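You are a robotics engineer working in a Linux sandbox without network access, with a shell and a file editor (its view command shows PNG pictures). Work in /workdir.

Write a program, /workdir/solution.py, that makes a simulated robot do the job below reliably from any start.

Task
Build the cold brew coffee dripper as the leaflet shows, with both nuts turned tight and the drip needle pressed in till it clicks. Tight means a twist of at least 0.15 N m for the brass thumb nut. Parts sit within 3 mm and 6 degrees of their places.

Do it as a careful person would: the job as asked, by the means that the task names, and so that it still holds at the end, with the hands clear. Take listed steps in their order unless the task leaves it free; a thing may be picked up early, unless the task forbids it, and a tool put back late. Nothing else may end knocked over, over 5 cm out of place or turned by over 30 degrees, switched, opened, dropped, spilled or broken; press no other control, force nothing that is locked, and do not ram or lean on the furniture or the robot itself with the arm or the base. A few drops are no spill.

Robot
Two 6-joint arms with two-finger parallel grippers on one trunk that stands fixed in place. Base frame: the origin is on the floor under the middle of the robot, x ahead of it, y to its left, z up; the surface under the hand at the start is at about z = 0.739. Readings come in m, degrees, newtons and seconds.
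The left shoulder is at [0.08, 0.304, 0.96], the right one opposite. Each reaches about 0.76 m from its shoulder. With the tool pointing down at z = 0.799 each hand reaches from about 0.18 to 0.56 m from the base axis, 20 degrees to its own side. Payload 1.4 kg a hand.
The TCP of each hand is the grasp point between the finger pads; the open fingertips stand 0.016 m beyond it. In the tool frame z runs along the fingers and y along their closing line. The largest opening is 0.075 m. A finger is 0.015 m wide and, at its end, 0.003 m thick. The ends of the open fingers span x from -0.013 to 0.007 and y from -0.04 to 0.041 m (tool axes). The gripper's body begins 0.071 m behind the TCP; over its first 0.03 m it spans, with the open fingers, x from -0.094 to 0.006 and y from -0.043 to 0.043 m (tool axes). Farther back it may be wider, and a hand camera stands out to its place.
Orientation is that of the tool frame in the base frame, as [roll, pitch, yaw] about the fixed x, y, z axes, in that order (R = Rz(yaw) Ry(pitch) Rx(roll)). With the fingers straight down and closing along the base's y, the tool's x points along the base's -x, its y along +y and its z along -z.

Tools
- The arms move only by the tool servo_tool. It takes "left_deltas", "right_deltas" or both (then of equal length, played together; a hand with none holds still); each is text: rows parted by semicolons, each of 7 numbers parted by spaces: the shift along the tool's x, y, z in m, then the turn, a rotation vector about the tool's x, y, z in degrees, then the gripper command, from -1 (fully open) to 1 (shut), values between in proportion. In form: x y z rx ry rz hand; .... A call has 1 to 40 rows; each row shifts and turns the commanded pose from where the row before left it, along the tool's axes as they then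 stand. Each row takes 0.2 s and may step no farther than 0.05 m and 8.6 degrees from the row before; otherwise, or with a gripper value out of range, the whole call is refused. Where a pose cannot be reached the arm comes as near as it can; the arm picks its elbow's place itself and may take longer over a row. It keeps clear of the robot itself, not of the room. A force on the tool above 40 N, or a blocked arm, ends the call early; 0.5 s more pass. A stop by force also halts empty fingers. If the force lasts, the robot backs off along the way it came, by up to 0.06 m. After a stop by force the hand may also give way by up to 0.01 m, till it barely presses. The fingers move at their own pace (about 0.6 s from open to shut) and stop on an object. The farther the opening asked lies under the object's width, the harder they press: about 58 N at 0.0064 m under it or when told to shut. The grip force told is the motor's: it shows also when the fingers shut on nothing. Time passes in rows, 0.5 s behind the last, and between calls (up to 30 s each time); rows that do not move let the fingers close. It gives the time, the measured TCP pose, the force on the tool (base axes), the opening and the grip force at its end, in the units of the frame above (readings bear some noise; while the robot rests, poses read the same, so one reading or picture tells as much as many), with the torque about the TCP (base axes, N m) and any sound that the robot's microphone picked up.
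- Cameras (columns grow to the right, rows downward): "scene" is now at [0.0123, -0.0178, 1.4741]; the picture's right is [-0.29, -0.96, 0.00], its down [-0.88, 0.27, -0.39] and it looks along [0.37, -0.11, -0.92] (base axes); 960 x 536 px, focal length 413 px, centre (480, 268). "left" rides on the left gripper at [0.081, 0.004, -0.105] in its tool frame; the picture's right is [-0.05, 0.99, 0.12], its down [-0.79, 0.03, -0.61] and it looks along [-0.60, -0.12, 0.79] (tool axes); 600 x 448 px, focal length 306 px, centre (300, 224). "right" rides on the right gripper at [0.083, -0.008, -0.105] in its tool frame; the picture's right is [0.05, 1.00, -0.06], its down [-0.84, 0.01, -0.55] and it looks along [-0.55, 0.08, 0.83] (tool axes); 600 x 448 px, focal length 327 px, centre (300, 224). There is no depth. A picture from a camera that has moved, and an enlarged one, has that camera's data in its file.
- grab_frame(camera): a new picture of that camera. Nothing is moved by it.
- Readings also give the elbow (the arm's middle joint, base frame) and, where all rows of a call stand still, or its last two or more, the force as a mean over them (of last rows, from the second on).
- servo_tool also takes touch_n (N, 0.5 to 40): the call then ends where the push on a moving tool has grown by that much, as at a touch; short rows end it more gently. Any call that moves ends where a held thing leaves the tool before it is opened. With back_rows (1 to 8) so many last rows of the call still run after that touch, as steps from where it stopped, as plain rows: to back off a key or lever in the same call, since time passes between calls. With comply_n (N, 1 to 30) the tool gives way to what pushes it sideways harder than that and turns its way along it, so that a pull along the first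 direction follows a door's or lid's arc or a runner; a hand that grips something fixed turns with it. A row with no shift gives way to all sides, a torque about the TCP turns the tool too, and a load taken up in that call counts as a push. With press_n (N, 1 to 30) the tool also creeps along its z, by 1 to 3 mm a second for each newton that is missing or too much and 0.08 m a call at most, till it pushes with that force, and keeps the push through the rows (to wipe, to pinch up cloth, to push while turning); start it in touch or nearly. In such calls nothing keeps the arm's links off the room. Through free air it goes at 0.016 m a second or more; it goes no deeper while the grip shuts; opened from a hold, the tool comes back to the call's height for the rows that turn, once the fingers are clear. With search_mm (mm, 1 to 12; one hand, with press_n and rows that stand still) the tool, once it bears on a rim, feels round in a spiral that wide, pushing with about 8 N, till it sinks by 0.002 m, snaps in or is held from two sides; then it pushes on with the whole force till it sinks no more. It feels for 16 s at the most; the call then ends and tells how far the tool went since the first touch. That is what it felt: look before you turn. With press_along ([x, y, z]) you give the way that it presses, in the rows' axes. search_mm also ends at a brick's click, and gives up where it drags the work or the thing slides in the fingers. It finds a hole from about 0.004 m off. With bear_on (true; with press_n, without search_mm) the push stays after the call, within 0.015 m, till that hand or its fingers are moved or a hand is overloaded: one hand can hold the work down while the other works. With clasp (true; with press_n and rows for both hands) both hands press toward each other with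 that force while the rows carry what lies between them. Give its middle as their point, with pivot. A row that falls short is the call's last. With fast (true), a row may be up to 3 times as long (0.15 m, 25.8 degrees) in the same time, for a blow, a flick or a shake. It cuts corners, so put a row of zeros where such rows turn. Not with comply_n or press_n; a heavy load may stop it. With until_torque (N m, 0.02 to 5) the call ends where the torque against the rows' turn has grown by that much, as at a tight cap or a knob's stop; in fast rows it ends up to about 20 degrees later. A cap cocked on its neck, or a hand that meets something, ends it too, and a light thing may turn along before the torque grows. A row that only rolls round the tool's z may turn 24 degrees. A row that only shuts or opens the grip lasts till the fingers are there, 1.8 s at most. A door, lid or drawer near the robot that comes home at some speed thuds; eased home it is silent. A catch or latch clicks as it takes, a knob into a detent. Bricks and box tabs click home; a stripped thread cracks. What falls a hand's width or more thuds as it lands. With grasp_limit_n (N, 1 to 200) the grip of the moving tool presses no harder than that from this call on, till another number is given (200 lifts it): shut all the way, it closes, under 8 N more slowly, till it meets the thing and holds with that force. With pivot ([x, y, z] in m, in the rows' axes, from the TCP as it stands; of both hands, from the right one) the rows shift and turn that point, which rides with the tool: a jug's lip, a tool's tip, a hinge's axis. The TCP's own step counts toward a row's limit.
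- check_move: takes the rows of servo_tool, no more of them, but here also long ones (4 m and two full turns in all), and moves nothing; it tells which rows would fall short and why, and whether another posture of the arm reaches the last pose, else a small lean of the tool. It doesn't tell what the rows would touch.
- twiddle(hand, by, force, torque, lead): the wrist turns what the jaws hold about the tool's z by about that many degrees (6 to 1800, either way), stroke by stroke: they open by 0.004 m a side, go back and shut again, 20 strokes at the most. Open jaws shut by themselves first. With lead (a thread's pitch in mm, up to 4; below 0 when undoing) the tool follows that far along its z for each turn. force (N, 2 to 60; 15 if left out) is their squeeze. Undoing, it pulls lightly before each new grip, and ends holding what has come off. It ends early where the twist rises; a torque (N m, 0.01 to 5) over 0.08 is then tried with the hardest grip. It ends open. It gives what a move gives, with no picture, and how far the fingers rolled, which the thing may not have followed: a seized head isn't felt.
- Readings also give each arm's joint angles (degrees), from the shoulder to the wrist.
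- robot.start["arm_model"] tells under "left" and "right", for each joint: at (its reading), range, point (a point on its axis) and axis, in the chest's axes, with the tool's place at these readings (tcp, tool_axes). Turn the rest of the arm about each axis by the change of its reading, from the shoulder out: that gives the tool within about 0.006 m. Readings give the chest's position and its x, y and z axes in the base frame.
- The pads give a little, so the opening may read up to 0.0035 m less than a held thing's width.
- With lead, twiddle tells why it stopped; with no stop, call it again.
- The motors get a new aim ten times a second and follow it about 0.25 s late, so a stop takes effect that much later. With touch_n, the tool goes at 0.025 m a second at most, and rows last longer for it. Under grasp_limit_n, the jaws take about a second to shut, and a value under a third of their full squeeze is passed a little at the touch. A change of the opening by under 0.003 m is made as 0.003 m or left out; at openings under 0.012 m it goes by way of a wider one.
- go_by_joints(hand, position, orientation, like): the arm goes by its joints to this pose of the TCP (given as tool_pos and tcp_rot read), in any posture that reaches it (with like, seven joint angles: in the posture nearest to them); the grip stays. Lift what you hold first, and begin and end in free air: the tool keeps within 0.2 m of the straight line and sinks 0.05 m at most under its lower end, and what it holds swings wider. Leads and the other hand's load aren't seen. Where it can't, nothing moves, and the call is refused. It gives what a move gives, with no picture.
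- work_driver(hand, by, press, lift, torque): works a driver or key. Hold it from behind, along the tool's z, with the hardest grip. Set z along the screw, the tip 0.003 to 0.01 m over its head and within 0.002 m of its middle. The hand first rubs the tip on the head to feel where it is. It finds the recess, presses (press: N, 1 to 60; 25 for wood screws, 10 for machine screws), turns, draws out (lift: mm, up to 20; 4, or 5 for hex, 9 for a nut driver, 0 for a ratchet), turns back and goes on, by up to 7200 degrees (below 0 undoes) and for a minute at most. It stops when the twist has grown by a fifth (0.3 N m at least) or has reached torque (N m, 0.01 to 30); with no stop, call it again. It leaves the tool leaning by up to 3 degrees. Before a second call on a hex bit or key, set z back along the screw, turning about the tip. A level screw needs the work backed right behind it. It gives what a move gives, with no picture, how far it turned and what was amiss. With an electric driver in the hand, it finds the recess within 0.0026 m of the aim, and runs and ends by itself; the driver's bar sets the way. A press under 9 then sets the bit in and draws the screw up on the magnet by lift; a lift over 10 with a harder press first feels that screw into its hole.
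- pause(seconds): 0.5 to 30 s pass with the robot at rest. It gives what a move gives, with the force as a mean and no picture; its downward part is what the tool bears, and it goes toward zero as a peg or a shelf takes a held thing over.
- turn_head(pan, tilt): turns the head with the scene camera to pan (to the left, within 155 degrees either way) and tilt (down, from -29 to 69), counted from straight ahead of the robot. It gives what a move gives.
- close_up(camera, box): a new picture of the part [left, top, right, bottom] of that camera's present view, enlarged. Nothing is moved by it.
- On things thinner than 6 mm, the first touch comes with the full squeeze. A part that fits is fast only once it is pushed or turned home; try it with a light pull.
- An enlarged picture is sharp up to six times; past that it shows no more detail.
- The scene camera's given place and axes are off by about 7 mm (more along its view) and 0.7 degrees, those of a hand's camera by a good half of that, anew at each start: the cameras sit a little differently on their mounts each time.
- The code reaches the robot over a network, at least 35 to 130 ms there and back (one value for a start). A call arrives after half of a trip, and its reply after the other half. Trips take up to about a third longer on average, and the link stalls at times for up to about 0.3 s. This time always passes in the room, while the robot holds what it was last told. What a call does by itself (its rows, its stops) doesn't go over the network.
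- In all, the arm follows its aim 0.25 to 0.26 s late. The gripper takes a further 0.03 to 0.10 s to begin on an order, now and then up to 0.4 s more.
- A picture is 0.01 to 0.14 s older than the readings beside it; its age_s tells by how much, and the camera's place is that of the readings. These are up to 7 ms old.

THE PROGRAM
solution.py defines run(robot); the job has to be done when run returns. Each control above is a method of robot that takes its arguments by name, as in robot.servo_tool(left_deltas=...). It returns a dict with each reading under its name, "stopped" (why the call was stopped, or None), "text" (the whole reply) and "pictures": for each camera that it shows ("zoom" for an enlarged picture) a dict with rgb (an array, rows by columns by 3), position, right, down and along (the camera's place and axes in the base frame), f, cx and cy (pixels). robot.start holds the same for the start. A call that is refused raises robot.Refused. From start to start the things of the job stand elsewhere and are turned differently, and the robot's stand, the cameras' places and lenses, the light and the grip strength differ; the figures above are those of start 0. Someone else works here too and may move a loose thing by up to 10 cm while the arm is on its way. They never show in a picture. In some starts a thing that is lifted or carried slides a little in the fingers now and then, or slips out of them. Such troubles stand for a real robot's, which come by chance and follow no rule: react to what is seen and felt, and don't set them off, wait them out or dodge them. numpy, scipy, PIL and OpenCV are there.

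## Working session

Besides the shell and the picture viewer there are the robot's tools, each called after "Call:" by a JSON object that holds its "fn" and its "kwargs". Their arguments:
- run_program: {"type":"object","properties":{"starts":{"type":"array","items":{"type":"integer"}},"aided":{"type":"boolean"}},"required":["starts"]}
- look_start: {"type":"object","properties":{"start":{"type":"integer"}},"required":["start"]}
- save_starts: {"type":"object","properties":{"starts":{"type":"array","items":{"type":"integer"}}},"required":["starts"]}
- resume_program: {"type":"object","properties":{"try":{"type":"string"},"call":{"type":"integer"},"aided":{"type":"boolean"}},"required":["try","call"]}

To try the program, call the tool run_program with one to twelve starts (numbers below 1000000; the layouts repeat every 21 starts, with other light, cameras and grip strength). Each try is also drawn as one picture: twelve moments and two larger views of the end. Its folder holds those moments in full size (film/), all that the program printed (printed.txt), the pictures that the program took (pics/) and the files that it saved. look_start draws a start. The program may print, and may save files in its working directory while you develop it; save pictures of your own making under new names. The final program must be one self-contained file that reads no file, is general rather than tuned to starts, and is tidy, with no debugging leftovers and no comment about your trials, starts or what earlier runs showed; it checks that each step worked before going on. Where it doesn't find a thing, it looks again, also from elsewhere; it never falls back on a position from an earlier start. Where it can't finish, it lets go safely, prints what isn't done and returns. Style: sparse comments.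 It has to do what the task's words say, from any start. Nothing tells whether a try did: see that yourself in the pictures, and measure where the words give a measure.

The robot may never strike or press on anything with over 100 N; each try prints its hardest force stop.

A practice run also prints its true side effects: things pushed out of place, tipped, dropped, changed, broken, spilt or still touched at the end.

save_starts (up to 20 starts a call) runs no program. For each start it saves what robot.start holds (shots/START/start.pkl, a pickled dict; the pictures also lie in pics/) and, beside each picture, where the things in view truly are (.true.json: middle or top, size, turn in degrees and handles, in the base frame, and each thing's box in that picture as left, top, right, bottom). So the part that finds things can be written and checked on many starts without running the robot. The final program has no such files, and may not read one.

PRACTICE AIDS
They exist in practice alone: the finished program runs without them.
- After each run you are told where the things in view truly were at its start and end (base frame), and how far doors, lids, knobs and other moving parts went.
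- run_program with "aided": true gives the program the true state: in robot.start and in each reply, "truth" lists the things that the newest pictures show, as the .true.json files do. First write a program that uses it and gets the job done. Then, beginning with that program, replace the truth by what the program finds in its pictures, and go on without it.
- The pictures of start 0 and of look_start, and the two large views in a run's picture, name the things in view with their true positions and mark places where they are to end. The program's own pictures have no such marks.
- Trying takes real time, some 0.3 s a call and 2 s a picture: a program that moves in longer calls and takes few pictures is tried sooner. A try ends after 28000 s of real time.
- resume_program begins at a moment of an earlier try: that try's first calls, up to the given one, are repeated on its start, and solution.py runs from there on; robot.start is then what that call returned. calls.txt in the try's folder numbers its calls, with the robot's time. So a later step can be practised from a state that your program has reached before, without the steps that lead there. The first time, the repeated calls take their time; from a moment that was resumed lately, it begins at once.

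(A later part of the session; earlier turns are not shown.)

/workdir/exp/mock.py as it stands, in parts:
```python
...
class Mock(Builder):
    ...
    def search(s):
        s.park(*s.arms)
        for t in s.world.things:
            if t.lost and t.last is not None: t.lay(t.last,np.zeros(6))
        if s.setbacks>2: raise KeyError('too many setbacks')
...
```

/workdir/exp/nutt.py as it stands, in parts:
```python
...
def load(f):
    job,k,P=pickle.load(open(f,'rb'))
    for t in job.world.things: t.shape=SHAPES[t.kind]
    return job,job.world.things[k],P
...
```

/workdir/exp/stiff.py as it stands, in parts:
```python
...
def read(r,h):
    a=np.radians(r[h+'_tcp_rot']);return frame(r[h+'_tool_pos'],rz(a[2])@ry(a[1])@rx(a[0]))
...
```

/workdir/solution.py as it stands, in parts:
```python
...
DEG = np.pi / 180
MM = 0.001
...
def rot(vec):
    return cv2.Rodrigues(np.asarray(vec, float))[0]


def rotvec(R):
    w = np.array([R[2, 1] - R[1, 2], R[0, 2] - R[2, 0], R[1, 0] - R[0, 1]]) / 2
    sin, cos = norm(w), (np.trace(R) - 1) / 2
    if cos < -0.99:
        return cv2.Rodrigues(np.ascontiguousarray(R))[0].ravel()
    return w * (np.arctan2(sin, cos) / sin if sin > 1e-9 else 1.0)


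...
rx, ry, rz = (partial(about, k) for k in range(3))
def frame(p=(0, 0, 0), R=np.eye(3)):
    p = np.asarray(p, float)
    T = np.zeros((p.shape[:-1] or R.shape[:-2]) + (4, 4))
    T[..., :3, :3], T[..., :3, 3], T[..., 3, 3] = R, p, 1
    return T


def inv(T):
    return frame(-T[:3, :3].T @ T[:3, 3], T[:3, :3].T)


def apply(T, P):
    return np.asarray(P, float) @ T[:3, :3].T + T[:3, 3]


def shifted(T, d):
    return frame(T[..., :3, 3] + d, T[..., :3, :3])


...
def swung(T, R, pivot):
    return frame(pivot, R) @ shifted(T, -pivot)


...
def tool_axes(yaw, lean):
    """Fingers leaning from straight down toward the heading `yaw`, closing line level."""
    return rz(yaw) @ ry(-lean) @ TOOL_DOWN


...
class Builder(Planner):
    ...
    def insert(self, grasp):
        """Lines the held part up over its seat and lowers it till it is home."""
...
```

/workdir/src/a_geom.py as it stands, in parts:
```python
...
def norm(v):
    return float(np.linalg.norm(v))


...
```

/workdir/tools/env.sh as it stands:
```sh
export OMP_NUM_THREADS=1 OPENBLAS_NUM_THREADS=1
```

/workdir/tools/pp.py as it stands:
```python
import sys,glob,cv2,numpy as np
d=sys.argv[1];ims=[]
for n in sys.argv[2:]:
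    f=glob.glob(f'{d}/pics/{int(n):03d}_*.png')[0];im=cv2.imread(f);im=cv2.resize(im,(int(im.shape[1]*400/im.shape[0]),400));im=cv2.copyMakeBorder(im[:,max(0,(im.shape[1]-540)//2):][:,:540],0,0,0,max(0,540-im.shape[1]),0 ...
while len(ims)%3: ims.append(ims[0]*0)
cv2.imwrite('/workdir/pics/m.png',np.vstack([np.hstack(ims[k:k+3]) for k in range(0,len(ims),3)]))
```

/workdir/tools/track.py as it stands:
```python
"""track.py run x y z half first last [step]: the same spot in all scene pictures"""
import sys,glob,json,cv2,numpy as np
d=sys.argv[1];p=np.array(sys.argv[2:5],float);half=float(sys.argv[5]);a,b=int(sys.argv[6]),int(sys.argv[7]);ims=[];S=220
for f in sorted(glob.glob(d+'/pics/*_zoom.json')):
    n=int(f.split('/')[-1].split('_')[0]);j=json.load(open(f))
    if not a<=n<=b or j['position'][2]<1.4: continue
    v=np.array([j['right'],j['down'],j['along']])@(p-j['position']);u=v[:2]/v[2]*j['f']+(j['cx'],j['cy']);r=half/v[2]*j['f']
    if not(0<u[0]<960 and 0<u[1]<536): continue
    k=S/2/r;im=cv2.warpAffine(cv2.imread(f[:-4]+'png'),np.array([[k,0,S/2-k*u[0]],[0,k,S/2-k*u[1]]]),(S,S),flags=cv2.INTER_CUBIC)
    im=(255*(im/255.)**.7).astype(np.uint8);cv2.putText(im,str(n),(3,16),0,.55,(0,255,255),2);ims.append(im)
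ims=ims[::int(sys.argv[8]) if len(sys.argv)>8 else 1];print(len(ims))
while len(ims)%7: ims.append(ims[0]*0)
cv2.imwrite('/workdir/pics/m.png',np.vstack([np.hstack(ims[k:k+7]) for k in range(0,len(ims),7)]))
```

View /workdir/pics/m.png

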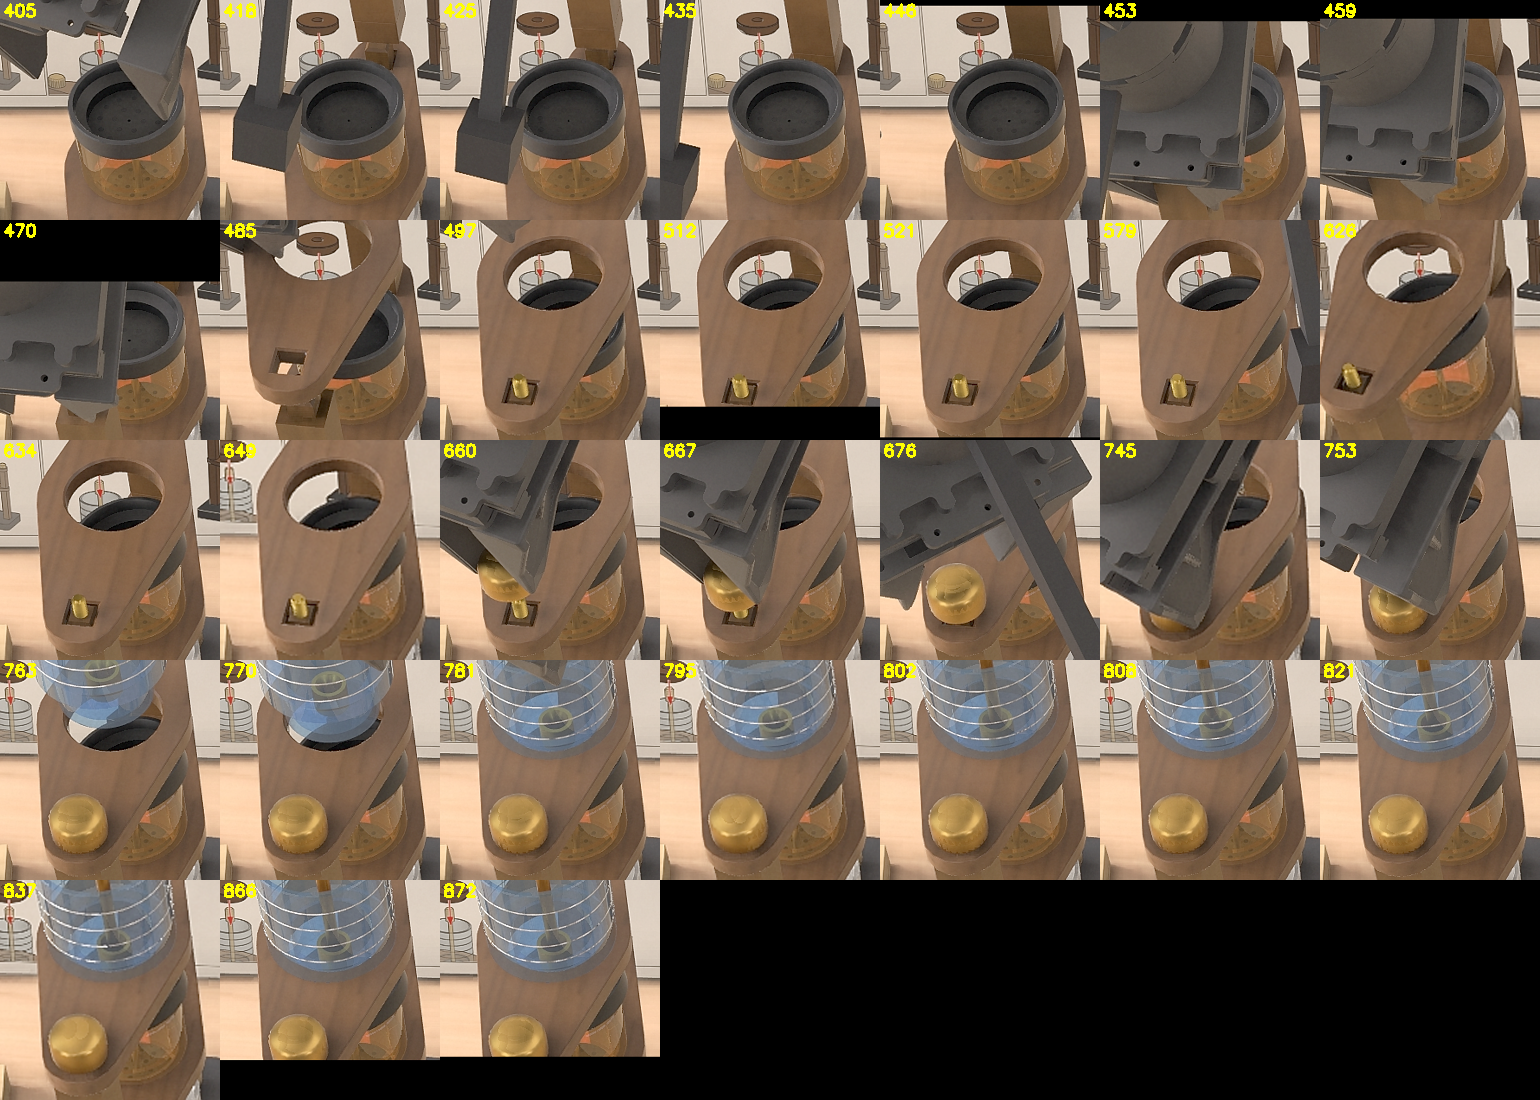

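```bash
cd /workdir && python tools/pp.py runs/056_start543 524 579 585 625 626 630 && awk '$2>=700 && $2<=940' runs/056_start543/calls.txt | awk '{printf "%s:%s:%s ", $1,$2,substr($4,1,2)} END{print ""}'
```

```text
507:703.0:se 508:705.6:se 509:709.6:se 510:712.5:se 511:716.5:se 512:719.3:se 513:723.1:se 514:725.9:se 515:729.8:se 516:732.6:se 517:736.6:se 518:739.4:se 519:743.1:se 520:746.0:se 521:750.0:se 522:752.7:se 523:756.5:se 524:759.4:se 525:763.4:se 526:766.1:se 527:770.1:se 528:772.9:se 529:774.0:pa 530:774.0:cl 531:774.1:cl 532:778.6:se 533:781.3:se 534:782.4:pa 535:782.5:cl 536:782.6:cl 537:786.9:se 538:789.5:se 539:793.7:se 540:796.5:se 541:800.2:se 542:802.8:se 543:806.9:se 544:809.6:se 545:816.2:se 546:819.0:se 547:825.4:se 548:828.1:se 549:835.1:se 550:837.9:se 551:844.3:se 552:847.1:se 553:854.0:se 554:856.8:se 555:862.8:se 556:865.6:se 557:872.1:se 558:874.9:se 559:880.9:se 560:881.7:go 561:882.5:go 562:883.7:se 563:884.7:se 564:885.7:se 565:886.6:se 566:887.6:se 567:888.6:se 568:889.6:se 569:890.5:se 570:891.5:se 571:892.5:se 572:893.5:se 573:894.6:se 574:894.7:cl 575:894.8:cl 576:897.0:se 577:898.2:se 578:898.2:cl 579:898.3:cl 580:900.9:se 581:902.1:se 582:902.1:cl 583:902.2:cl 584:915.9:se 585:922.6:se 586:922.7:cl 587:922.8:cl 588:924.1:pa 589:924.9:go 590:925.7:go 591:932.5:se 592:932.6:gr 593:932.6:cl 594:932.7:cl 595:932.8:cl 596:932.9:cl 597:933.0:cl 598:933.1:cl 599:934.6:cl 
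```

View /workdir/pics/m.png

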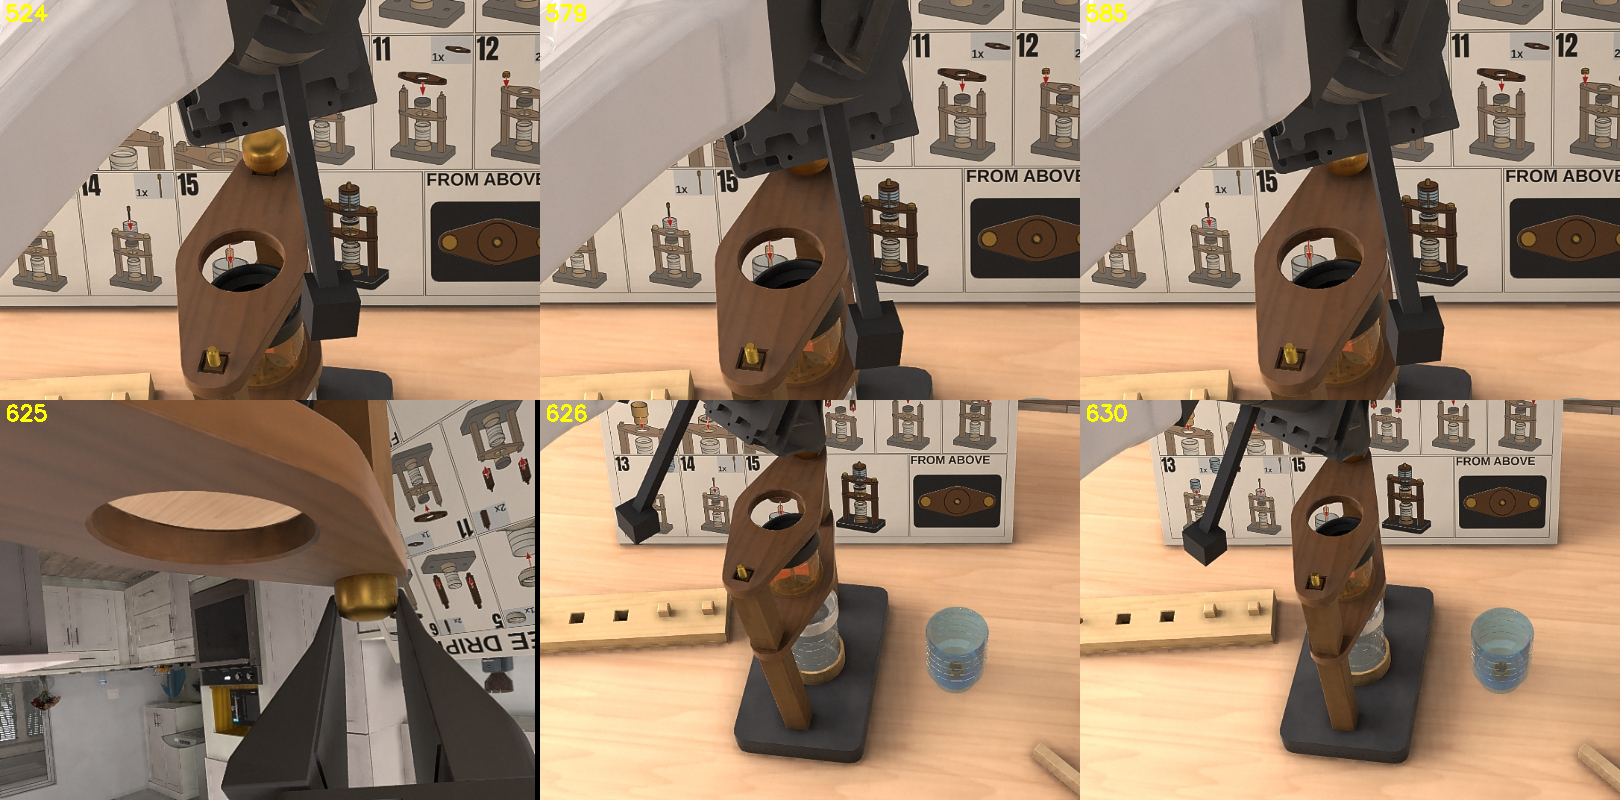

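```bash
cd /workdir && . tools/env.sh && python - <<'E'
import glob,re,numpy as np
n=0;M=[]
for f in sorted(glob.glob('runs/0[3-5][0-9]_*/say.txt')):
    step=0;bad=[];mis=[];first=True
    for l in open(f):
        m=re.search(r'== (?:checkpoint|final) (\d+)',l)
        if m: step=int(m.group(1))
        if 'tighten' in l: first=True
        m=re.search(r'misfit (\S+) \[([^\]]*)\]',l)
        if m and first: mis.append(float(m.group(1)));first=False;M.append((step,float(m.group(1)),np.linalg.norm(np.array(m.group(2).split(),float)),f[5:17]))
        if 'truth s' in l and step>=9:
            for k,z in (('dish',184),('glass',127),('filter',131),('funnel',93)):
                m=re.search(k+r' \[([^\]]*)\] \[([^\]]*)\] t(\d+)',l)
                if m and (int(m.group(3))>=3 or float(m.group(2).split()[0])>z+2.5): bad.append((l.split('/')[0],step,m.group(0)))
    n+=step>=14
    if bad: print(f[5:17],step,mis,len(bad),bad[0],bad[-1])
print(n)
for s in (12,13):
    v=np.array([m[1:3] for m in M if m[0]==s]);print(s,len(v),np.percentile(v,[10,50,90,100],axis=0).T.round(1))
print(sorted(M,key=lambda m:-m[1])[:8])
E
```

```text
032_start16/ 17 [8.02, 2.41] 6 ('466', 12, 'dish [10. 20.] [181.4 205.9] t6') ('468', 12, 'filter [11. 16.] [129.4 184.3] t6')
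034_start224 15 [7.27, 4.27] 3 ('583', 15, 'dish [-0. 16.] [180.5 204.9] t5') ('583', 15, 'filter [-0. 13.] [128.8 183.4] t5')
038_start319 17 [8.41, 4.5] 3 ('445', 12, 'dish [1. 8.] [183.2 204.2] t3') ('445', 12, 'filter [-0.  6.] [129.8 182.2] t3')
040_start211 17 [7.78, 3.53] 3 ('447', 12, 'dish [ 1. -9.] [182.4 203.7] t4') ('447', 12, 'filter [ 0. -7.] [129.6 182.4] t4')
049_start451 17 [10.6, 5.0] 3 ('583', 12, 'dish [ 0. 10.] [181.7 205.4] t4') ('583', 12, 'filter [1. 7.] [130.1 183.9] t4')
049_start471 17 [7.5, 3.85] 3 ('469', 12, 'dish [-1. -9.] [182.1 204.7] t3') ('469', 12, 'filter [-1. -5.] [130.2 183. ] t3')
050_start441 17 [9.01, 4.49] 3 ('413', 12, 'dish [-0. -8.] [182.9 204.3] t3') ('413', 12, 'filter [ 0. -6.] [130.5 181.8] t3')
050_start458 17 [7.15, 4.14] 3 ('490', 12, 'dish [1. 6.] [182.9 204.7] t3') ('490', 12, 'filter [0. 4.] [130.8 182.9] t3')
055_start488 17 [7.69, 5.07] 3 ('470', 12, 'dish [2. 9.] [184.  205.3] t3') ('470', 12, 'filter [1. 7.] [131.6 184. ] t3')
055_start525 17 [9.58, 5.12] 3 ('429', 12, 'dish [-1. -9.] [181.8 204.3] t4') ('429', 12, 'filter [-1. -6.] [130.5 182.9] t4')
55
12 49 [[ 6.5  7.8  9.6 10.6]
 [ 0.7  1.9  3.7  4.1]]
13 48 [[3.6 4.3 4.9 5.1]
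 [1.8 3.7 5.3 8.6]]
[(12, 10.6, np.float64(1.6148374531202823), '049_start451'), (12, 10.4, np.float64(1.2928263611173776), '052_start488'), (12, 10.1, np.float64(2.8567464010653802), '052_start493'), (12, 10.0, np.float64(0.7984985911070851), '055_start535'), (12, 9.79, np.float64(2.0349447166937975), '055_start532'), (12, 9.58, np.float64(1.746339027795004), '055_start525'), (12, 9.55, np.float64(2.2418296099391677), '050_start445'), (12, 9.53, np.float64(1.7804493814764855), '052_start487')]
```

```bash
cd /workdir && . tools/env.sh && cat > exp/probe543.py <<'E'
import sys,json; sys.path.insert(0,'/workdir/src')
from b_kin import *
def cam(n):
    j=json.load(open('/workdir/runs/056_start543/pics/%d_zoom.json'%n));return frame(j['position'],np.array([j['right'],j['down'],j['along']]).T)
def ortho(T):
    U,_,V=np.linalg.svd(T[:3,:3]);return frame(T[:3,3],U@V)
D=ortho(cam(625))@inv(ortho(cam(584)));w=rotvec(D[:3,:3]);ANG=norm(w);AX=w/ANG
PIV=np.linalg.lstsq(np.eye(3)-D[:3,:3],D[:3,3],rcond=1e-6)[0];RISE=D[:3,3]@AX
def pose(r):
    a=np.array(r['left_tcp_rot'])*DEG;return frame(r['left_tool_pos'],rz(a[2])@ry(a[1])@rx(a[0]))
def run(robot):
    T0=pose(robot.start);now=[T0];g0=1-2*robot.start['left_finger_gap']/.075
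    def at(a): return shifted(swung(T0,rot(AX*a),PIV),AX*RISE*a/ANG)
    def go(angles,g,**k):
        rows=[]
        for a in angles:
            d=inv(now[0])@at(a);now[0]=at(a);rows.append(' '.join('%.4f'%v for v in (*d[:3,3],*(rotvec(d[:3,:3])/DEG),g)))
        return robot.servo_tool(left_deltas='; '.join(rows),**k)
    def show(tag,r=None):
        t=robot.close_up(camera='scene',box=[330,110,522,217]).get('truth',[])
        print(tag,r and (r['stopped'] or '')[:30],r and r['left_ft_torque'][2],*['%s %s t%s y%.0f;'%(x['name'].split()[-1],((np.array(x['centre'])-(.533,.1,.9))*1000).round().astype(int),x.get('tilt',0),x['yaw']) for x in t if 'dish' in x['name'] or 'r shelf' in x['name']])
    show('start')
    for a in np.linspace(0,ANG,7)[1:]: show('open %.0f'%(a/DEG),go([a-ANG/12,a,a],g0))
    show('back',go(np.r_[np.linspace(ANG,0,14)[1:],0,0],g0))
    r=go(np.r_[0,np.arange(1,int(ANG/(5.3*DEG))+1)*5.3*DEG],1,fast=True,until_torque=.12,grasp_limit_n=12);show('stroke',r)
    now[0]=pose(r);a=norm(rotvec(now[0][:3,:3]@T0[:3,:3].T));now[0]=at(a);go([a],1,grasp_limit_n=40)
    for k in range(1,11): show('tighten',go([a+k*1.2*DEG]*2,1))
E
timeout 60 python - <<'E'
import sys;sys.path.insert(0,'exp')
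from probe543 import *
print(ANG/DEG,AX,PIV,RISE)
class R:
    start={'left_tcp_rot':[170,-50,-170],'left_tool_pos':[.59,.09,.98],'left_finger_gap':.04}
    def servo_tool(s,**k): return dict(s.start,stopped=None,left_ft_torque=[0,0,0])
    def close_up(s,**k): return {'truth':[{'name':'shower dish','centre':[.5,.1,.9],'yaw':3}]}
import io,contextlib
with contextlib.redirect_stdout(io.StringIO()) as o: run(R())
print(o.getvalue()[-120:])
j=json.load(open('runs/056_start543/pics/644_scene.json'));v=np.array([j['right'],j['down'],j['along']])@(np.array([.533,.1,.93])-j['position']);print(v[:2]/v[2]*j['f']+(480,268))
E
cp exp/probe543.py solution.py
```

```text
61.824767644151684 [-0.08362857  0.04085495 -0.99565915] [ 0.509667    0.13134966 -0.03741887] 0.005322085312150825
] t0 y3;
tighten  0 dish [-33   0   0] t0 y3;
tighten  0 dish [-33   0   0] t0 y3;
tighten  0 dish [-33   0   0] t0 y3;

[429.01425776 213.99132949]
```

```bash
cd /workdir && sed -i 's/\[330,110,522,217\]/[333,160,525,267]/' exp/probe543.py && cp exp/probe543.py solution.py
```

```text
(no output)
```

Call:
{"fn": "resume_program", "kwargs": {"try": "056_start543", "call": 558, "aided": true}}

```text
start 543: the program ran to its end; ended at 904 s after 38 calls; force stops 0; side effects: ct nut0 is still touched; picture: runs/057_start543/film.png
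truly, at the start (base frame, m): dripper base middle [0.533, 0.1, 0.755], turned -7.0 degrees; long post middle [0.593, 0.295, 0.821], turned 102.0 degrees; short post middle [0.596, 0.252, 0.802], turned 100.0 degrees; long post middle [0.59, 0.338, 0.821], turned 94.0 degrees; short post middle [0.599, 0.209, 0.802], turned -168.0 degrees; dripper shelf middle [0.457, -0.135, 0.763], turned -53.0 degrees; dripper shelf middle [0.372, -0.211, 0.763], turned 148.0 degrees; cork cup middle [0.356, 0.345, 0.757], turned 102.0 degrees; coffee beaker middle [0.501, 0.517, 0.782], turned 110.0 degrees; beaker funnel middle [0.282, -0.271, 0.753], turned -11.0 degrees; steel filter middle [0.479, 0.37, 0.766], turned -120.0 degrees; shower dish middle [0.228, 0.134, 0.751], turned 17.0 degrees; blue water flask middle [0.529, -0.032, 0.778], turned 56.0 degrees; flask lid middle [0.572, -0.359, 0.75], turned -148.0 degrees; brass thumb nut middle [0.244, -0.051, 0.75], turned 58.0 degrees; brass thumb nut middle [0.312, 0.128, 0.75], turned -10.0 degrees
truly, at the end (base frame, m): dripper base middle [0.533, 0.1, 0.755], turned -7.0 degrees; long post middle [0.6, 0.092, 0.828], turned 77.0 degrees; short post middle [0.599, 0.093, 0.933], turned 70.0 degrees; long post middle [0.468, 0.116, 0.828], turned 82.0 degrees; short post middle [0.469, 0.129, 0.93], turned 167.0 degrees; dripper shelf middle [0.534, 0.108, 0.884], turned -13.0 degrees; dripper shelf middle [0.534, 0.113, 0.96], turned 163.0 degrees; cork cup middle [0.534, 0.1, 0.769], turned 71.0 degrees; coffee beaker middle [0.534, 0.099, 0.797], turned 60.0 degrees; beaker funnel middle [0.534, 0.098, 0.84], turned 34.0 degrees; amber grounds glass middle [0.534, 0.109, 0.892], turned -45.0 degrees; steel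 filter middle [0.533, 0.108, 0.89], turned -160.0 degrees; shower dish middle [0.533, 0.11, 0.928], turned 78.0 degrees; blue water flask middle [0.529, -0.032, 0.778], turned 56.0 degrees; flask lid middle [0.572, -0.359, 0.75], turned -148.0 degrees; brass thumb nut middle [0.599, 0.093, 0.973], turned 69.0 degrees
start None None shelf [  0   0 -17] t0 y-7; shelf [ 0  0 58] t0 y173; dish [-1 -2 27] t9 y83;
open 10  0.04 shelf [  0   0 -17] t0 y-7; shelf [ 0  0 58] t0 y173; dish [-1 -2 27] t9 y83;
open 21  0.09 shelf [  0   0 -17] t0 y-7; shelf [ 0  0 58] t0 y173; dish [-1 -2 27] t9 y83;
open 31  0.1 shelf [  0   0 -17] t0 y-7; shelf [ 0  0 58] t0 y173; dish [-1 -2 27] t9 y83;
open 41  0.1 shelf [  0   0 -17] t0 y-7; shelf [ 0  0 58] t0 y173; dish [-1 -2 27] t9 y83;
open 52  0.07 shelf [  0   0 -17] t0 y-7; shelf [ 0  0 58] t0 y173; dish [-1 -2 27] t9 y83;
open 62  0.07 shelf [  0   0 -17] t0 y-7; shelf [ 0  0 58] t0 y173; dish [-1 -2 27] t9 y83;
back  -0.06 shelf [  0   0 -17] t0 y-7; shelf [ 0  0 58] t0 y173; dish [-1 -2 27] t9 y83;
stroke stopped in row 12 (left hand): -0.05 shelf [ -3   5 -16] t4 y-10; shelf [-4  8 60] t1 y168; dish [-5  6 28] t13 y80;
tighten  0.15 shelf [ -5   6 -16] t4 y-10; shelf [-6  9 60] t1 y168; dish [-6  6 28] t13 y81;
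tighten  0.18 shelf [ -5   7 -16] t4 y-10; shelf [-6 10 60] t1 y167; dish [-6  7 28] t14 y80;
tighten  0.2 shelf [ -4   7 -16] t4 y-11; shelf [-5 10 60] t1 y166; dish [-6  7 28] t14 y80;
tighten  0.23 shelf [ -3   7 -16] t5 y-12; shelf [-3 11 60] t1 y165; dish [-4  8 28] t15 y79;
tighten  0.25 shelf [ -1   7 -16] t5 y-12; shelf [-2 12 60] t1 y165; dish [-2  9 28] t15 y79;
tighten  0.25 shelf [ -1   7 -16] t6 y-12; shelf [-2 12 60] t1 y164; dish [-2  9 28] t15 y78;
tighten  0.29 shelf [  0   8 -16] t6 y-12; shelf [-1 12 60] t1 y164; dish [-1 10 28] t15 y78;
tighten  0.29 shelf [  0   8 -16] t6 y-12; shelf [ 0 13 60] t1 y164; dish [ 0 10 28] t15 y78;
tighten  0.29 shelf [  0   8 -16] t6 y-13; shelf [ 0 13 60] t1 y163; dish [ 0 10 28] t16 y78;
tighten  0.32 shelf [  1   8 -16] t6 y-13; shelf [ 1 13 60] t1 y163; dish [ 0 10 28] t16 y78;
```

```bash
cd /workdir && . tools/env.sh && cp exp/clean_056.py solution.py && sed -i 's/S=220/S=int(__import__("os").environ.get("S",220));W=1540\/\/S/;s/%7/%W/;s/k+7/k+W/;s/len(ims),7/len(ims),W/' tools/track.py && S=380 python tools/track.py runs/056_start543 0.533 0.095 0.925 0.04 507 634 1
```

```text
10
```

View /workdir/pics/m.png

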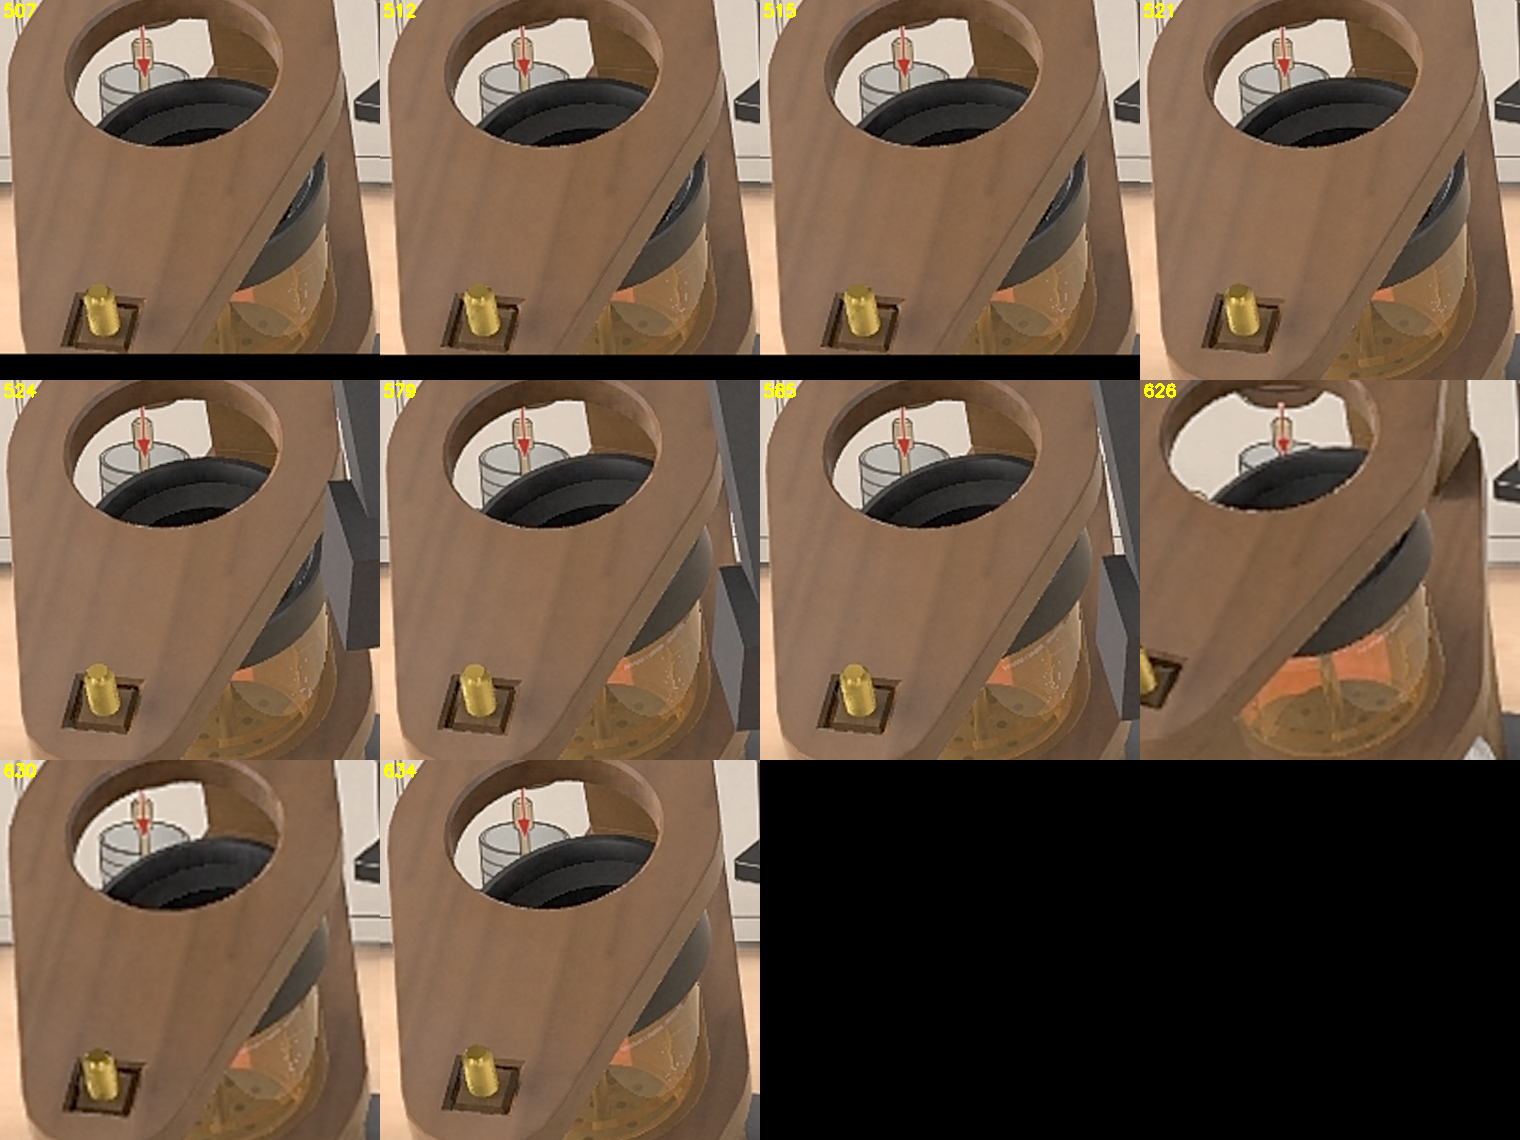

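```bash
cd /workdir && . tools/env.sh && awk '$1>=455 && $1<=531' runs/056_start543/calls.txt | awk '{printf "%s:%.1f:%s ", $1,$2-p,substr($4,1,2);p=$2} END{print ""}'; python - <<'E'
import glob,re,numpy as np,collections
np.set_printoptions(precision=1,suppress=True,linewidth=200)
C=collections.defaultdict(list);N=collections.Counter();SW=collections.defaultdict(list)
for f in sorted(glob.glob('runs/0[45][0-9]_*/say.txt')):
    if f<'runs/045': continue
    for l in open(f):
        m=re.search(r'screw (\w+) lean (\S+) sweep (\S+)',l)
        if m: lean=round(float(m.group(2)));N[lean]+=1;SW[lean].append(float(m.group(3)))
        m=re.search(r'stroke (\S+) \[[^\]]*\] \S+ \S+ \[([^\]]*)\]',l)
        if m: C[lean,float(m.group(1))>1.7].append(np.array(m.group(2).split(),float))
for k in sorted(C):
    v=np.array(C[k]);h=np.hypot(v[:,0],v[:,1]);print(k,N[k[0]],'sweep %.0f'%np.mean(SW[k[0]]),len(v),'z',np.percentile(v[:,2],[2,50,90,98,100]),'xy',np.percentile(h,[50,90,100]))
E
```

```text
455:583.7:se 456:0.1:cl 457:1.0:se 458:2.4:se 459:2.0:se 460:1.0:se 461:1.4:se 462:5.2:se 463:0.1:cl 464:0.1:cl 465:1.9:se 466:2.0:se 467:0.1:cl 468:0.1:cl 469:2.4:se 470:0.1:cl 471:0.0:cl 472:2.0:se 473:1.1:se 474:1.6:se 475:1.6:se 476:0.1:cl 477:0.0:cl 478:4.1:se 479:0.1:cl 480:0.1:cl 481:2.6:se 482:2.1:se 483:3.9:se 484:2.8:se 485:3.4:se 486:2.8:se 487:3.8:se 488:2.8:se 489:4.0:se 490:2.8:se 491:4.1:se 492:2.8:se 493:4.0:se 494:2.8:se 495:4.0:se 496:2.8:se 497:3.8:se 498:2.7:se 499:4.0:se 500:2.8:se 501:4.5:se 502:3.0:se 503:3.2:se 504:2.9:se 505:3.8:se 506:2.7:se 507:3.8:se 508:2.6:se 509:4.0:se 510:2.9:se 511:4.0:se 512:2.8:se 513:3.8:se 514:2.8:se 515:3.9:se 516:2.8:se 517:4.0:se 518:2.8:se 519:3.7:se 520:2.9:se 521:4.0:se 522:2.7:se 523:3.8:se 524:2.9:se 525:4.0:se 526:2.7:se 527:4.0:se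 528:2.8:se 529:1.1:pa 530:0.0:cl 531:0.1:cl 
(0, False) 3 sweep 232 9 z [0.  0.6 1.3 1.4 1.4] xy [1.1 1.7 2.1]
(0, True) 3 sweep 232 16 z [-0.2  0.6  1.4  1.5  1.5] xy [0.9 1.4 1.6]
(8, False) 13 sweep 162 29 z [-0.4  0.2  0.8  1.2  1.4] xy [1.1 1.7 2.3]
(8, True) 13 sweep 162 114 z [-0.6  0.2  0.8  1.   1.3] xy [1.3 2.3 3.2]
(16, False) 20 sweep 139 61 z [-3.  -1.2 -0.3  0.1  0.6] xy [1.1 1.8 2.7]
(16, True) 20 sweep 139 251 z [-2.6 -1.1 -0.1  0.2  0.6] xy [0.9 1.6 2.7]
(24, False) 20 sweep 128 49 z [-2.5 -0.9  0.2  0.7  0.7] xy [1.5 2.3 3.1]
(24, True) 20 sweep 128 196 z [-2.7 -0.9  0.3  0.9  1.6] xy [1.2 2.2 3.5]
(31, False) 17 sweep 111 55 z [-1.8 -0.3  1.2  2.1  2.5] xy [2.1 3.5 4.2]
(31, True) 17 sweep 111 218 z [-2.2 -0.3  1.3  2.1  3.3] xy [1.9 3.3 5.3]
(43, False) 12 sweep 84 47 z [-2.3  1.4  3.1  3.7  5. ] xy [3.4 4.9 5.4]
(43, True) 12 sweep 84 209 z [-2.5  0.4  3.   4.2  5. ] xy [2.7 4.6 7.3]
(48, False) 2 sweep 76 7 z [-1.6  1.1  2.1  2.4  2.5] xy [3.4 3.7 3.8]
(48, True) 2 sweep 76 23 z [-2.6  0.7  2.8  4.2  4.3] xy [3.2 4.3 5.1]
```

```bash
cd /workdir && . tools/env.sh && python - <<'E'
s=open('exp/probe543.py').read()
s=s[:s.index('def run(robot)')]+'''def run(robot):
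    T0=pose(robot.start);now=[T0];g0=1-2*robot.start['left_finger_gap']/.075
    def at(a): return shifted(swung(T0,rot(AX*a),PIV),AX*RISE*a/ANG*.3)
    def go(poses,g,**k):
        rows=[]
        for T in poses:
            d=inv(now[0])@T;now[0]=T;rows.append(' '.join('%.4f'%v for v in (*d[:3,3],*(rotvec(d[:3,:3])/DEG),g)))
        return robot.servo_tool(left_deltas='; '.join(rows),**k)
    def show(tag,r=None):
        t=robot.close_up(camera='scene',box=[333,160,525,267]).get('truth',[])
        print(tag,r and ((np.array(r['left_tool_pos'])-T0[:3,3])*1000).round(1),*['%s %s t%s y%.0f;'%(x['name'][-5:],((np.array(x['centre'])-(.533,.1,.9))*1000).round().astype(int),x.get('tilt',0),x['yaw']) for x in t if 'dish' in x['name'] or 'r shelf' in x['name'] or 'post' in x['name'] and x['centre'][0]>.55])
    for d in ((5,0,5),(8,0,9),(0,8,0),(0,-8,0)):
        go([T0],1,grasp_limit_n=14)
        T=shifted(T0,np.array(d)*MM);show('held %s'%(d,),go([T]*3,1));show(' let go',go([T],g0));go([T0]*3,g0)
    go([at(a*DEG) for a in (3,6)],g0)
    for lean in (0,1.5,3,4.5,6):
        def leaned(a):
            T=at(a*DEG);return swung(T,rot(-T[:3,1]*lean*DEG),apply(T,(0,0,.016)))
        go([leaned(6)]*2,g0)
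        show('lean %s'%lean,go([leaned(a) for a in range(6,24,3)],g0));show('   past',go([leaned(a) for a in range(24,46,3)],g0));show('   back',go([leaned(a) for a in range(42,5,-3)],g0))
'''
open('exp/probe543b.py','w').write(s)
E
timeout 60 python - <<'E'
import sys;sys.path.insert(0,'exp')
from probe543b import *
class R:
    start={'left_tcp_rot':[180,-48,180],'left_tool_pos':[.59,.09,.98],'left_finger_gap':.04}
    def servo_tool(s,**k): return dict(s.start,stopped=None,left_ft_torque=[0,0,0])
    def close_up(s,**k): return {'truth':[{'name':'shower dish','centre':[.5,.1,.9],'yaw':3}]}
import io,contextlib
with contextlib.redirect_stdout(io.StringIO()) as o: run(R())
print(o.getvalue()[-120:])
T=frame(R=tool_axes(0,48*DEG));print(apply(T,(.081,0,-.105)),apply(swung(T,rot(-T[:3,1]*3*DEG),apply(T,(0,0,.016))),(.081,0,-.105)))
E
cp exp/probe543b.py solution.py
```

```text
  dish [-33   0   0] t0 y3;
   past [0. 0. 0.]  dish [-33   0   0] t0 y3;
   back [0. 0. 0.]  dish [-33   0   0] t0 y3;

[-0.13222979  0.          0.01006398] [-0.1331193   0.          0.00249285]
```

Call:
{"fn": "resume_program", "kwargs": {"try": "056_start543", "call": 558, "aided": true}}

```text
start 543: the program ran to its end; ended at 940 s after 60 calls; force stops 0; side effects: the hand isn't clear of ct nut0; picture: runs/058_start543/film.png
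truly, at the start (base frame, m): dripper base middle [0.533, 0.1, 0.755], turned -7.0 degrees; long post middle [0.593, 0.295, 0.821], turned 102.0 degrees; short post middle [0.596, 0.252, 0.802], turned 100.0 degrees; long post middle [0.59, 0.338, 0.821], turned 94.0 degrees; short post middle [0.599, 0.209, 0.802], turned -168.0 degrees; dripper shelf middle [0.457, -0.135, 0.763], turned -53.0 degrees; dripper shelf middle [0.372, -0.211, 0.763], turned 148.0 degrees; cork cup middle [0.356, 0.345, 0.757], turned 102.0 degrees; coffee beaker middle [0.501, 0.517, 0.782], turned 110.0 degrees; beaker funnel middle [0.282, -0.271, 0.753], turned -11.0 degrees; steel filter middle [0.479, 0.37, 0.766], turned -120.0 degrees; shower dish middle [0.228, 0.134, 0.751], turned 17.0 degrees; blue water flask middle [0.529, -0.032, 0.778], turned 56.0 degrees; flask lid middle [0.572, -0.359, 0.75], turned -148.0 degrees; brass thumb nut middle [0.244, -0.051, 0.75], turned 58.0 degrees; brass thumb nut middle [0.312, 0.128, 0.75], turned -10.0 degrees
truly, at the end (base frame, m): dripper base middle [0.533, 0.1, 0.755], turned -7.0 degrees; long post middle [0.6, 0.092, 0.827], turned 83.0 degrees; short post middle [0.602, 0.091, 0.93], turned 83.0 degrees; long post middle [0.467, 0.109, 0.827], turned 83.0 degrees; short post middle [0.467, 0.109, 0.93], turned 173.0 degrees; dripper shelf middle [0.534, 0.1, 0.883], turned -7.0 degrees; dripper shelf middle [0.537, 0.1, 0.962], turned 173.0 degrees; cork cup middle [0.534, 0.1, 0.769], turned 71.0 degrees; coffee beaker middle [0.534, 0.099, 0.797], turned 60.0 degrees; beaker funnel middle [0.534, 0.098, 0.84], turned 34.0 degrees; amber grounds glass middle [0.534, 0.101, 0.891], turned -40.0 degrees; steel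 filter middle [0.534, 0.1, 0.888], turned -154.0 degrees; shower dish middle [0.533, 0.098, 0.927], turned 83.0 degrees; blue water flask middle [0.529, -0.032, 0.778], turned 56.0 degrees; flask lid middle [0.572, -0.359, 0.75], turned -148.0 degrees; brass thumb nut middle [0.604, 0.091, 0.97], turned 128.0 degrees
3;
 let go [ 0.4 -5.8  3.5]  post [ 67  -8 -73] t0 y83;  post [69 -8 30] t3 y83; shelf [  1   0 -17] t0 y-7; shelf [ 4  0 62] t3 y173;  dish [ 0 -2 27] t10 y83;
lean 0 [-2.   6.6 -2.6]  post [ 67  -8 -73] t0 y83;  post [69 -9 30] t3 y83; shelf [  1   0 -17] t0 y-7; shelf [ 4  0 62] t3 y173;  dish [ 0 -2 27] t9 y83;
   past [1.3 8.7 1.3]  post [ 67  -8 -73] t0 y83;  post [69 -9 30] t3 y83; shelf [  1   0 -17] t0 y-7; shelf [ 4  0 62] t3 y173;  dish [ 0 -2 27] t9 y83;
   back [1.9 0.9 4.3]  post [ 67  -8 -73] t0 y83;  post [69 -9 30] t3 y83; shelf [  1   0 -17] t0 y-7; shelf [ 4  0 62] t3 y173;  dish [ 0 -2 27] t9 y83;
lean 1.5 [-3.   7.  -2.8]  post [ 67  -8 -73] t0 y83;  post [69 -9 30] t3 y83; shelf [  1   0 -17] t0 y-7; shelf [ 4  0 62] t3 y173;  dish [ 0 -2 27] t9 y83;
   past [ 0.2  9.3 -1.1]  post [ 67  -8 -73] t0 y83;  post [69 -9 30] t3 y83; shelf [  1   0 -17] t0 y-7; shelf [ 4  0 62] t3 y173;  dish [ 0 -2 27] t9 y83;
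   back [0.4 1.5 3.7]  post [ 67  -8 -73] t0 y83;  post [69 -9 30] t3 y83; shelf [  1   0 -17] t0 y-7; shelf [ 4  0 62] t3 y173;  dish [ 0 -2 27] t9 y83;
lean 3 [-2.3  7.6 -2.5]  post [ 67  -8 -73] t0 y83;  post [69 -9 30] t3 y83; shelf [  1   0 -17] t0 y-7; shelf [ 4  0 62] t3 y173;  dish [ 0 -2 27] t9 y83;
   past [-1.5  8.4 -2.6]  post [ 67  -8 -73] t0 y83;  post [69 -9 30] t3 y83; shelf [  1   0 -17] t0 y-7; shelf [ 4  0 62] t3 y173;  dish [ 0 -2 27] t9 y83;
   back [1.2 0.7 4.6]  post [ 67  -8 -73] t0 y83;  post [69 -9 30] t3 y83; shelf [  1   0 -17] t0 y-7; shelf [ 4  0 62] t3 y173;  dish [ 0 -2 27] t9 y83;
lean 4.5 [-4.7  6.3 -2.4]  post [ 67  -8 -73] t0 y83;  post [69 -9 30] t3 y83; shelf [  1   0 -17] t0 y-7; shelf [ 4  0 62] t3 y173;  dish [ 0 -2 27] t9 y83;
   past [-2.2  9.6 -3. ]  post [ 67  -8 -73] t0 y83;  post [69 -9 30] t3 y83; shelf [  1   0 -17] t0 y-7; shelf [ 4  0 62] t3 y173;  dish [ 0 -2 27] t9 y83;
   back [0.3 0.8 4.2]  post [ 67  -8 -73] t0 y83;  post [69 -9 30] t3 y83; shelf [  1   0 -17] t0 y-7; shelf [ 4  0 62] t3 y173;  dish [ 0 -2 27] t9 y83;
lean 6 [-3.5  6.9 -3.5]  post [ 67  -8 -73] t0 y83;  post [69 -9 30] t3 y83; shelf [  1   0 -17] t0 y-7; shelf [ 4  0 62] t3 y173;  dish [ 0 -2 27] t9 y83;
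   past [-1.9  9.  -3.4]  post [ 67  -8 -73] t0 y83;  post [69 -9 30] t3 y83; shelf [  1   0 -17] t0 y-7; shelf [ 4  0 62] t3 y173;  dish [ 0 -2 27] t9 y83;
   back [-1.6  1.7  3.3]  post [ 67  -8 -73] t0 y83;  post [69 -9 30] t3 y83; shelf [  1   0 -17] t0 y-7; shelf [ 4  0 62] t3 y173;  dish [ 0 -2 27] t9 y83;
```

```bash
cd /workdir && cp exp/clean_056.py solution.py
```

```text
(no output)
```

```bash
cd /workdir && cmp solution.py exp/clean_056.py && head -8 runs/058_start543/printed.txt | cut -c1-200
```

```text
held (5, 0, 5) [3.9 2.4 7.5]  post [ 70  -8 -72] t3 y81;  post [ 74 -10  35] t2 y79; shelf [  6   0 -16] t0 y-7; shelf [ 7 -1 63] t2 y172;  dish [ 5 -3 28] t9 y84;
 let go [4.  2.7 8.5]  post [ 67  -8 -73] t0 y81;  post [67 -8 30] t0 y80; shelf [  1   0 -17] t0 y-7; shelf [ 1  1 58] t0 y173;  dish [-1 -2 27] t9 y83;
held (8, 0, 9) [ 7.1  2.5 12.4]  post [ 72  -9 -72] t4 y83;  post [ 78 -10  36] t3 y81; shelf [  8  -1 -16] t0 y-7; shelf [12 -1 67] t2 y172;  dish [ 7 -3 28] t9 y83;
 let go [ 7.6  2.1 13.3]  post [ 67  -8 -73] t0 y82;  post [69 -8 30] t3 y82; shelf [  1   0 -17] t0 y-7; shelf [ 4  0 62] t3 y172;  dish [ 0 -3 27] t9 y83;
held (0, 8, 0) [-0.5 10.4  0.2]  post [ 66  -7 -72] t2 y83;  post [66 -4 31] t3 y84; shelf [ -3   2 -17] t1 y-7; shelf [ 0  4 63] t4 y173;  dish [-3  1 27] t10 y84;
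 let go [-0.5 10.6  0.2]  post [ 67  -8 -73] t0 y83;  post [69 -8 30] t3 y83; shelf [  1   0 -17] t0 y-7; shelf [ 4  0 62] t3 y173;  dish [ 0 -2 27] t9 y83;
held (0, -8, 0) [-1.1 -5.4  2.9]  post [ 68 -11 -72] t3 y83;  post [ 72 -14  31] t3 y83; shelf [  2  -4 -17] t2 y-8; shelf [ 6 -7 63] t3 y173;  dish [ 1 -8 27] t8 y83;
 let go [ 0.4 -5.8  3.5]  post [ 67  -8 -73] t0 y83;  post [69 -8 30] t3 y83; shelf [  1   0 -17] t0 y-7; shelf [ 4  0 62] t3 y173;  dish [ 0 -2 27] t10 y83;
```

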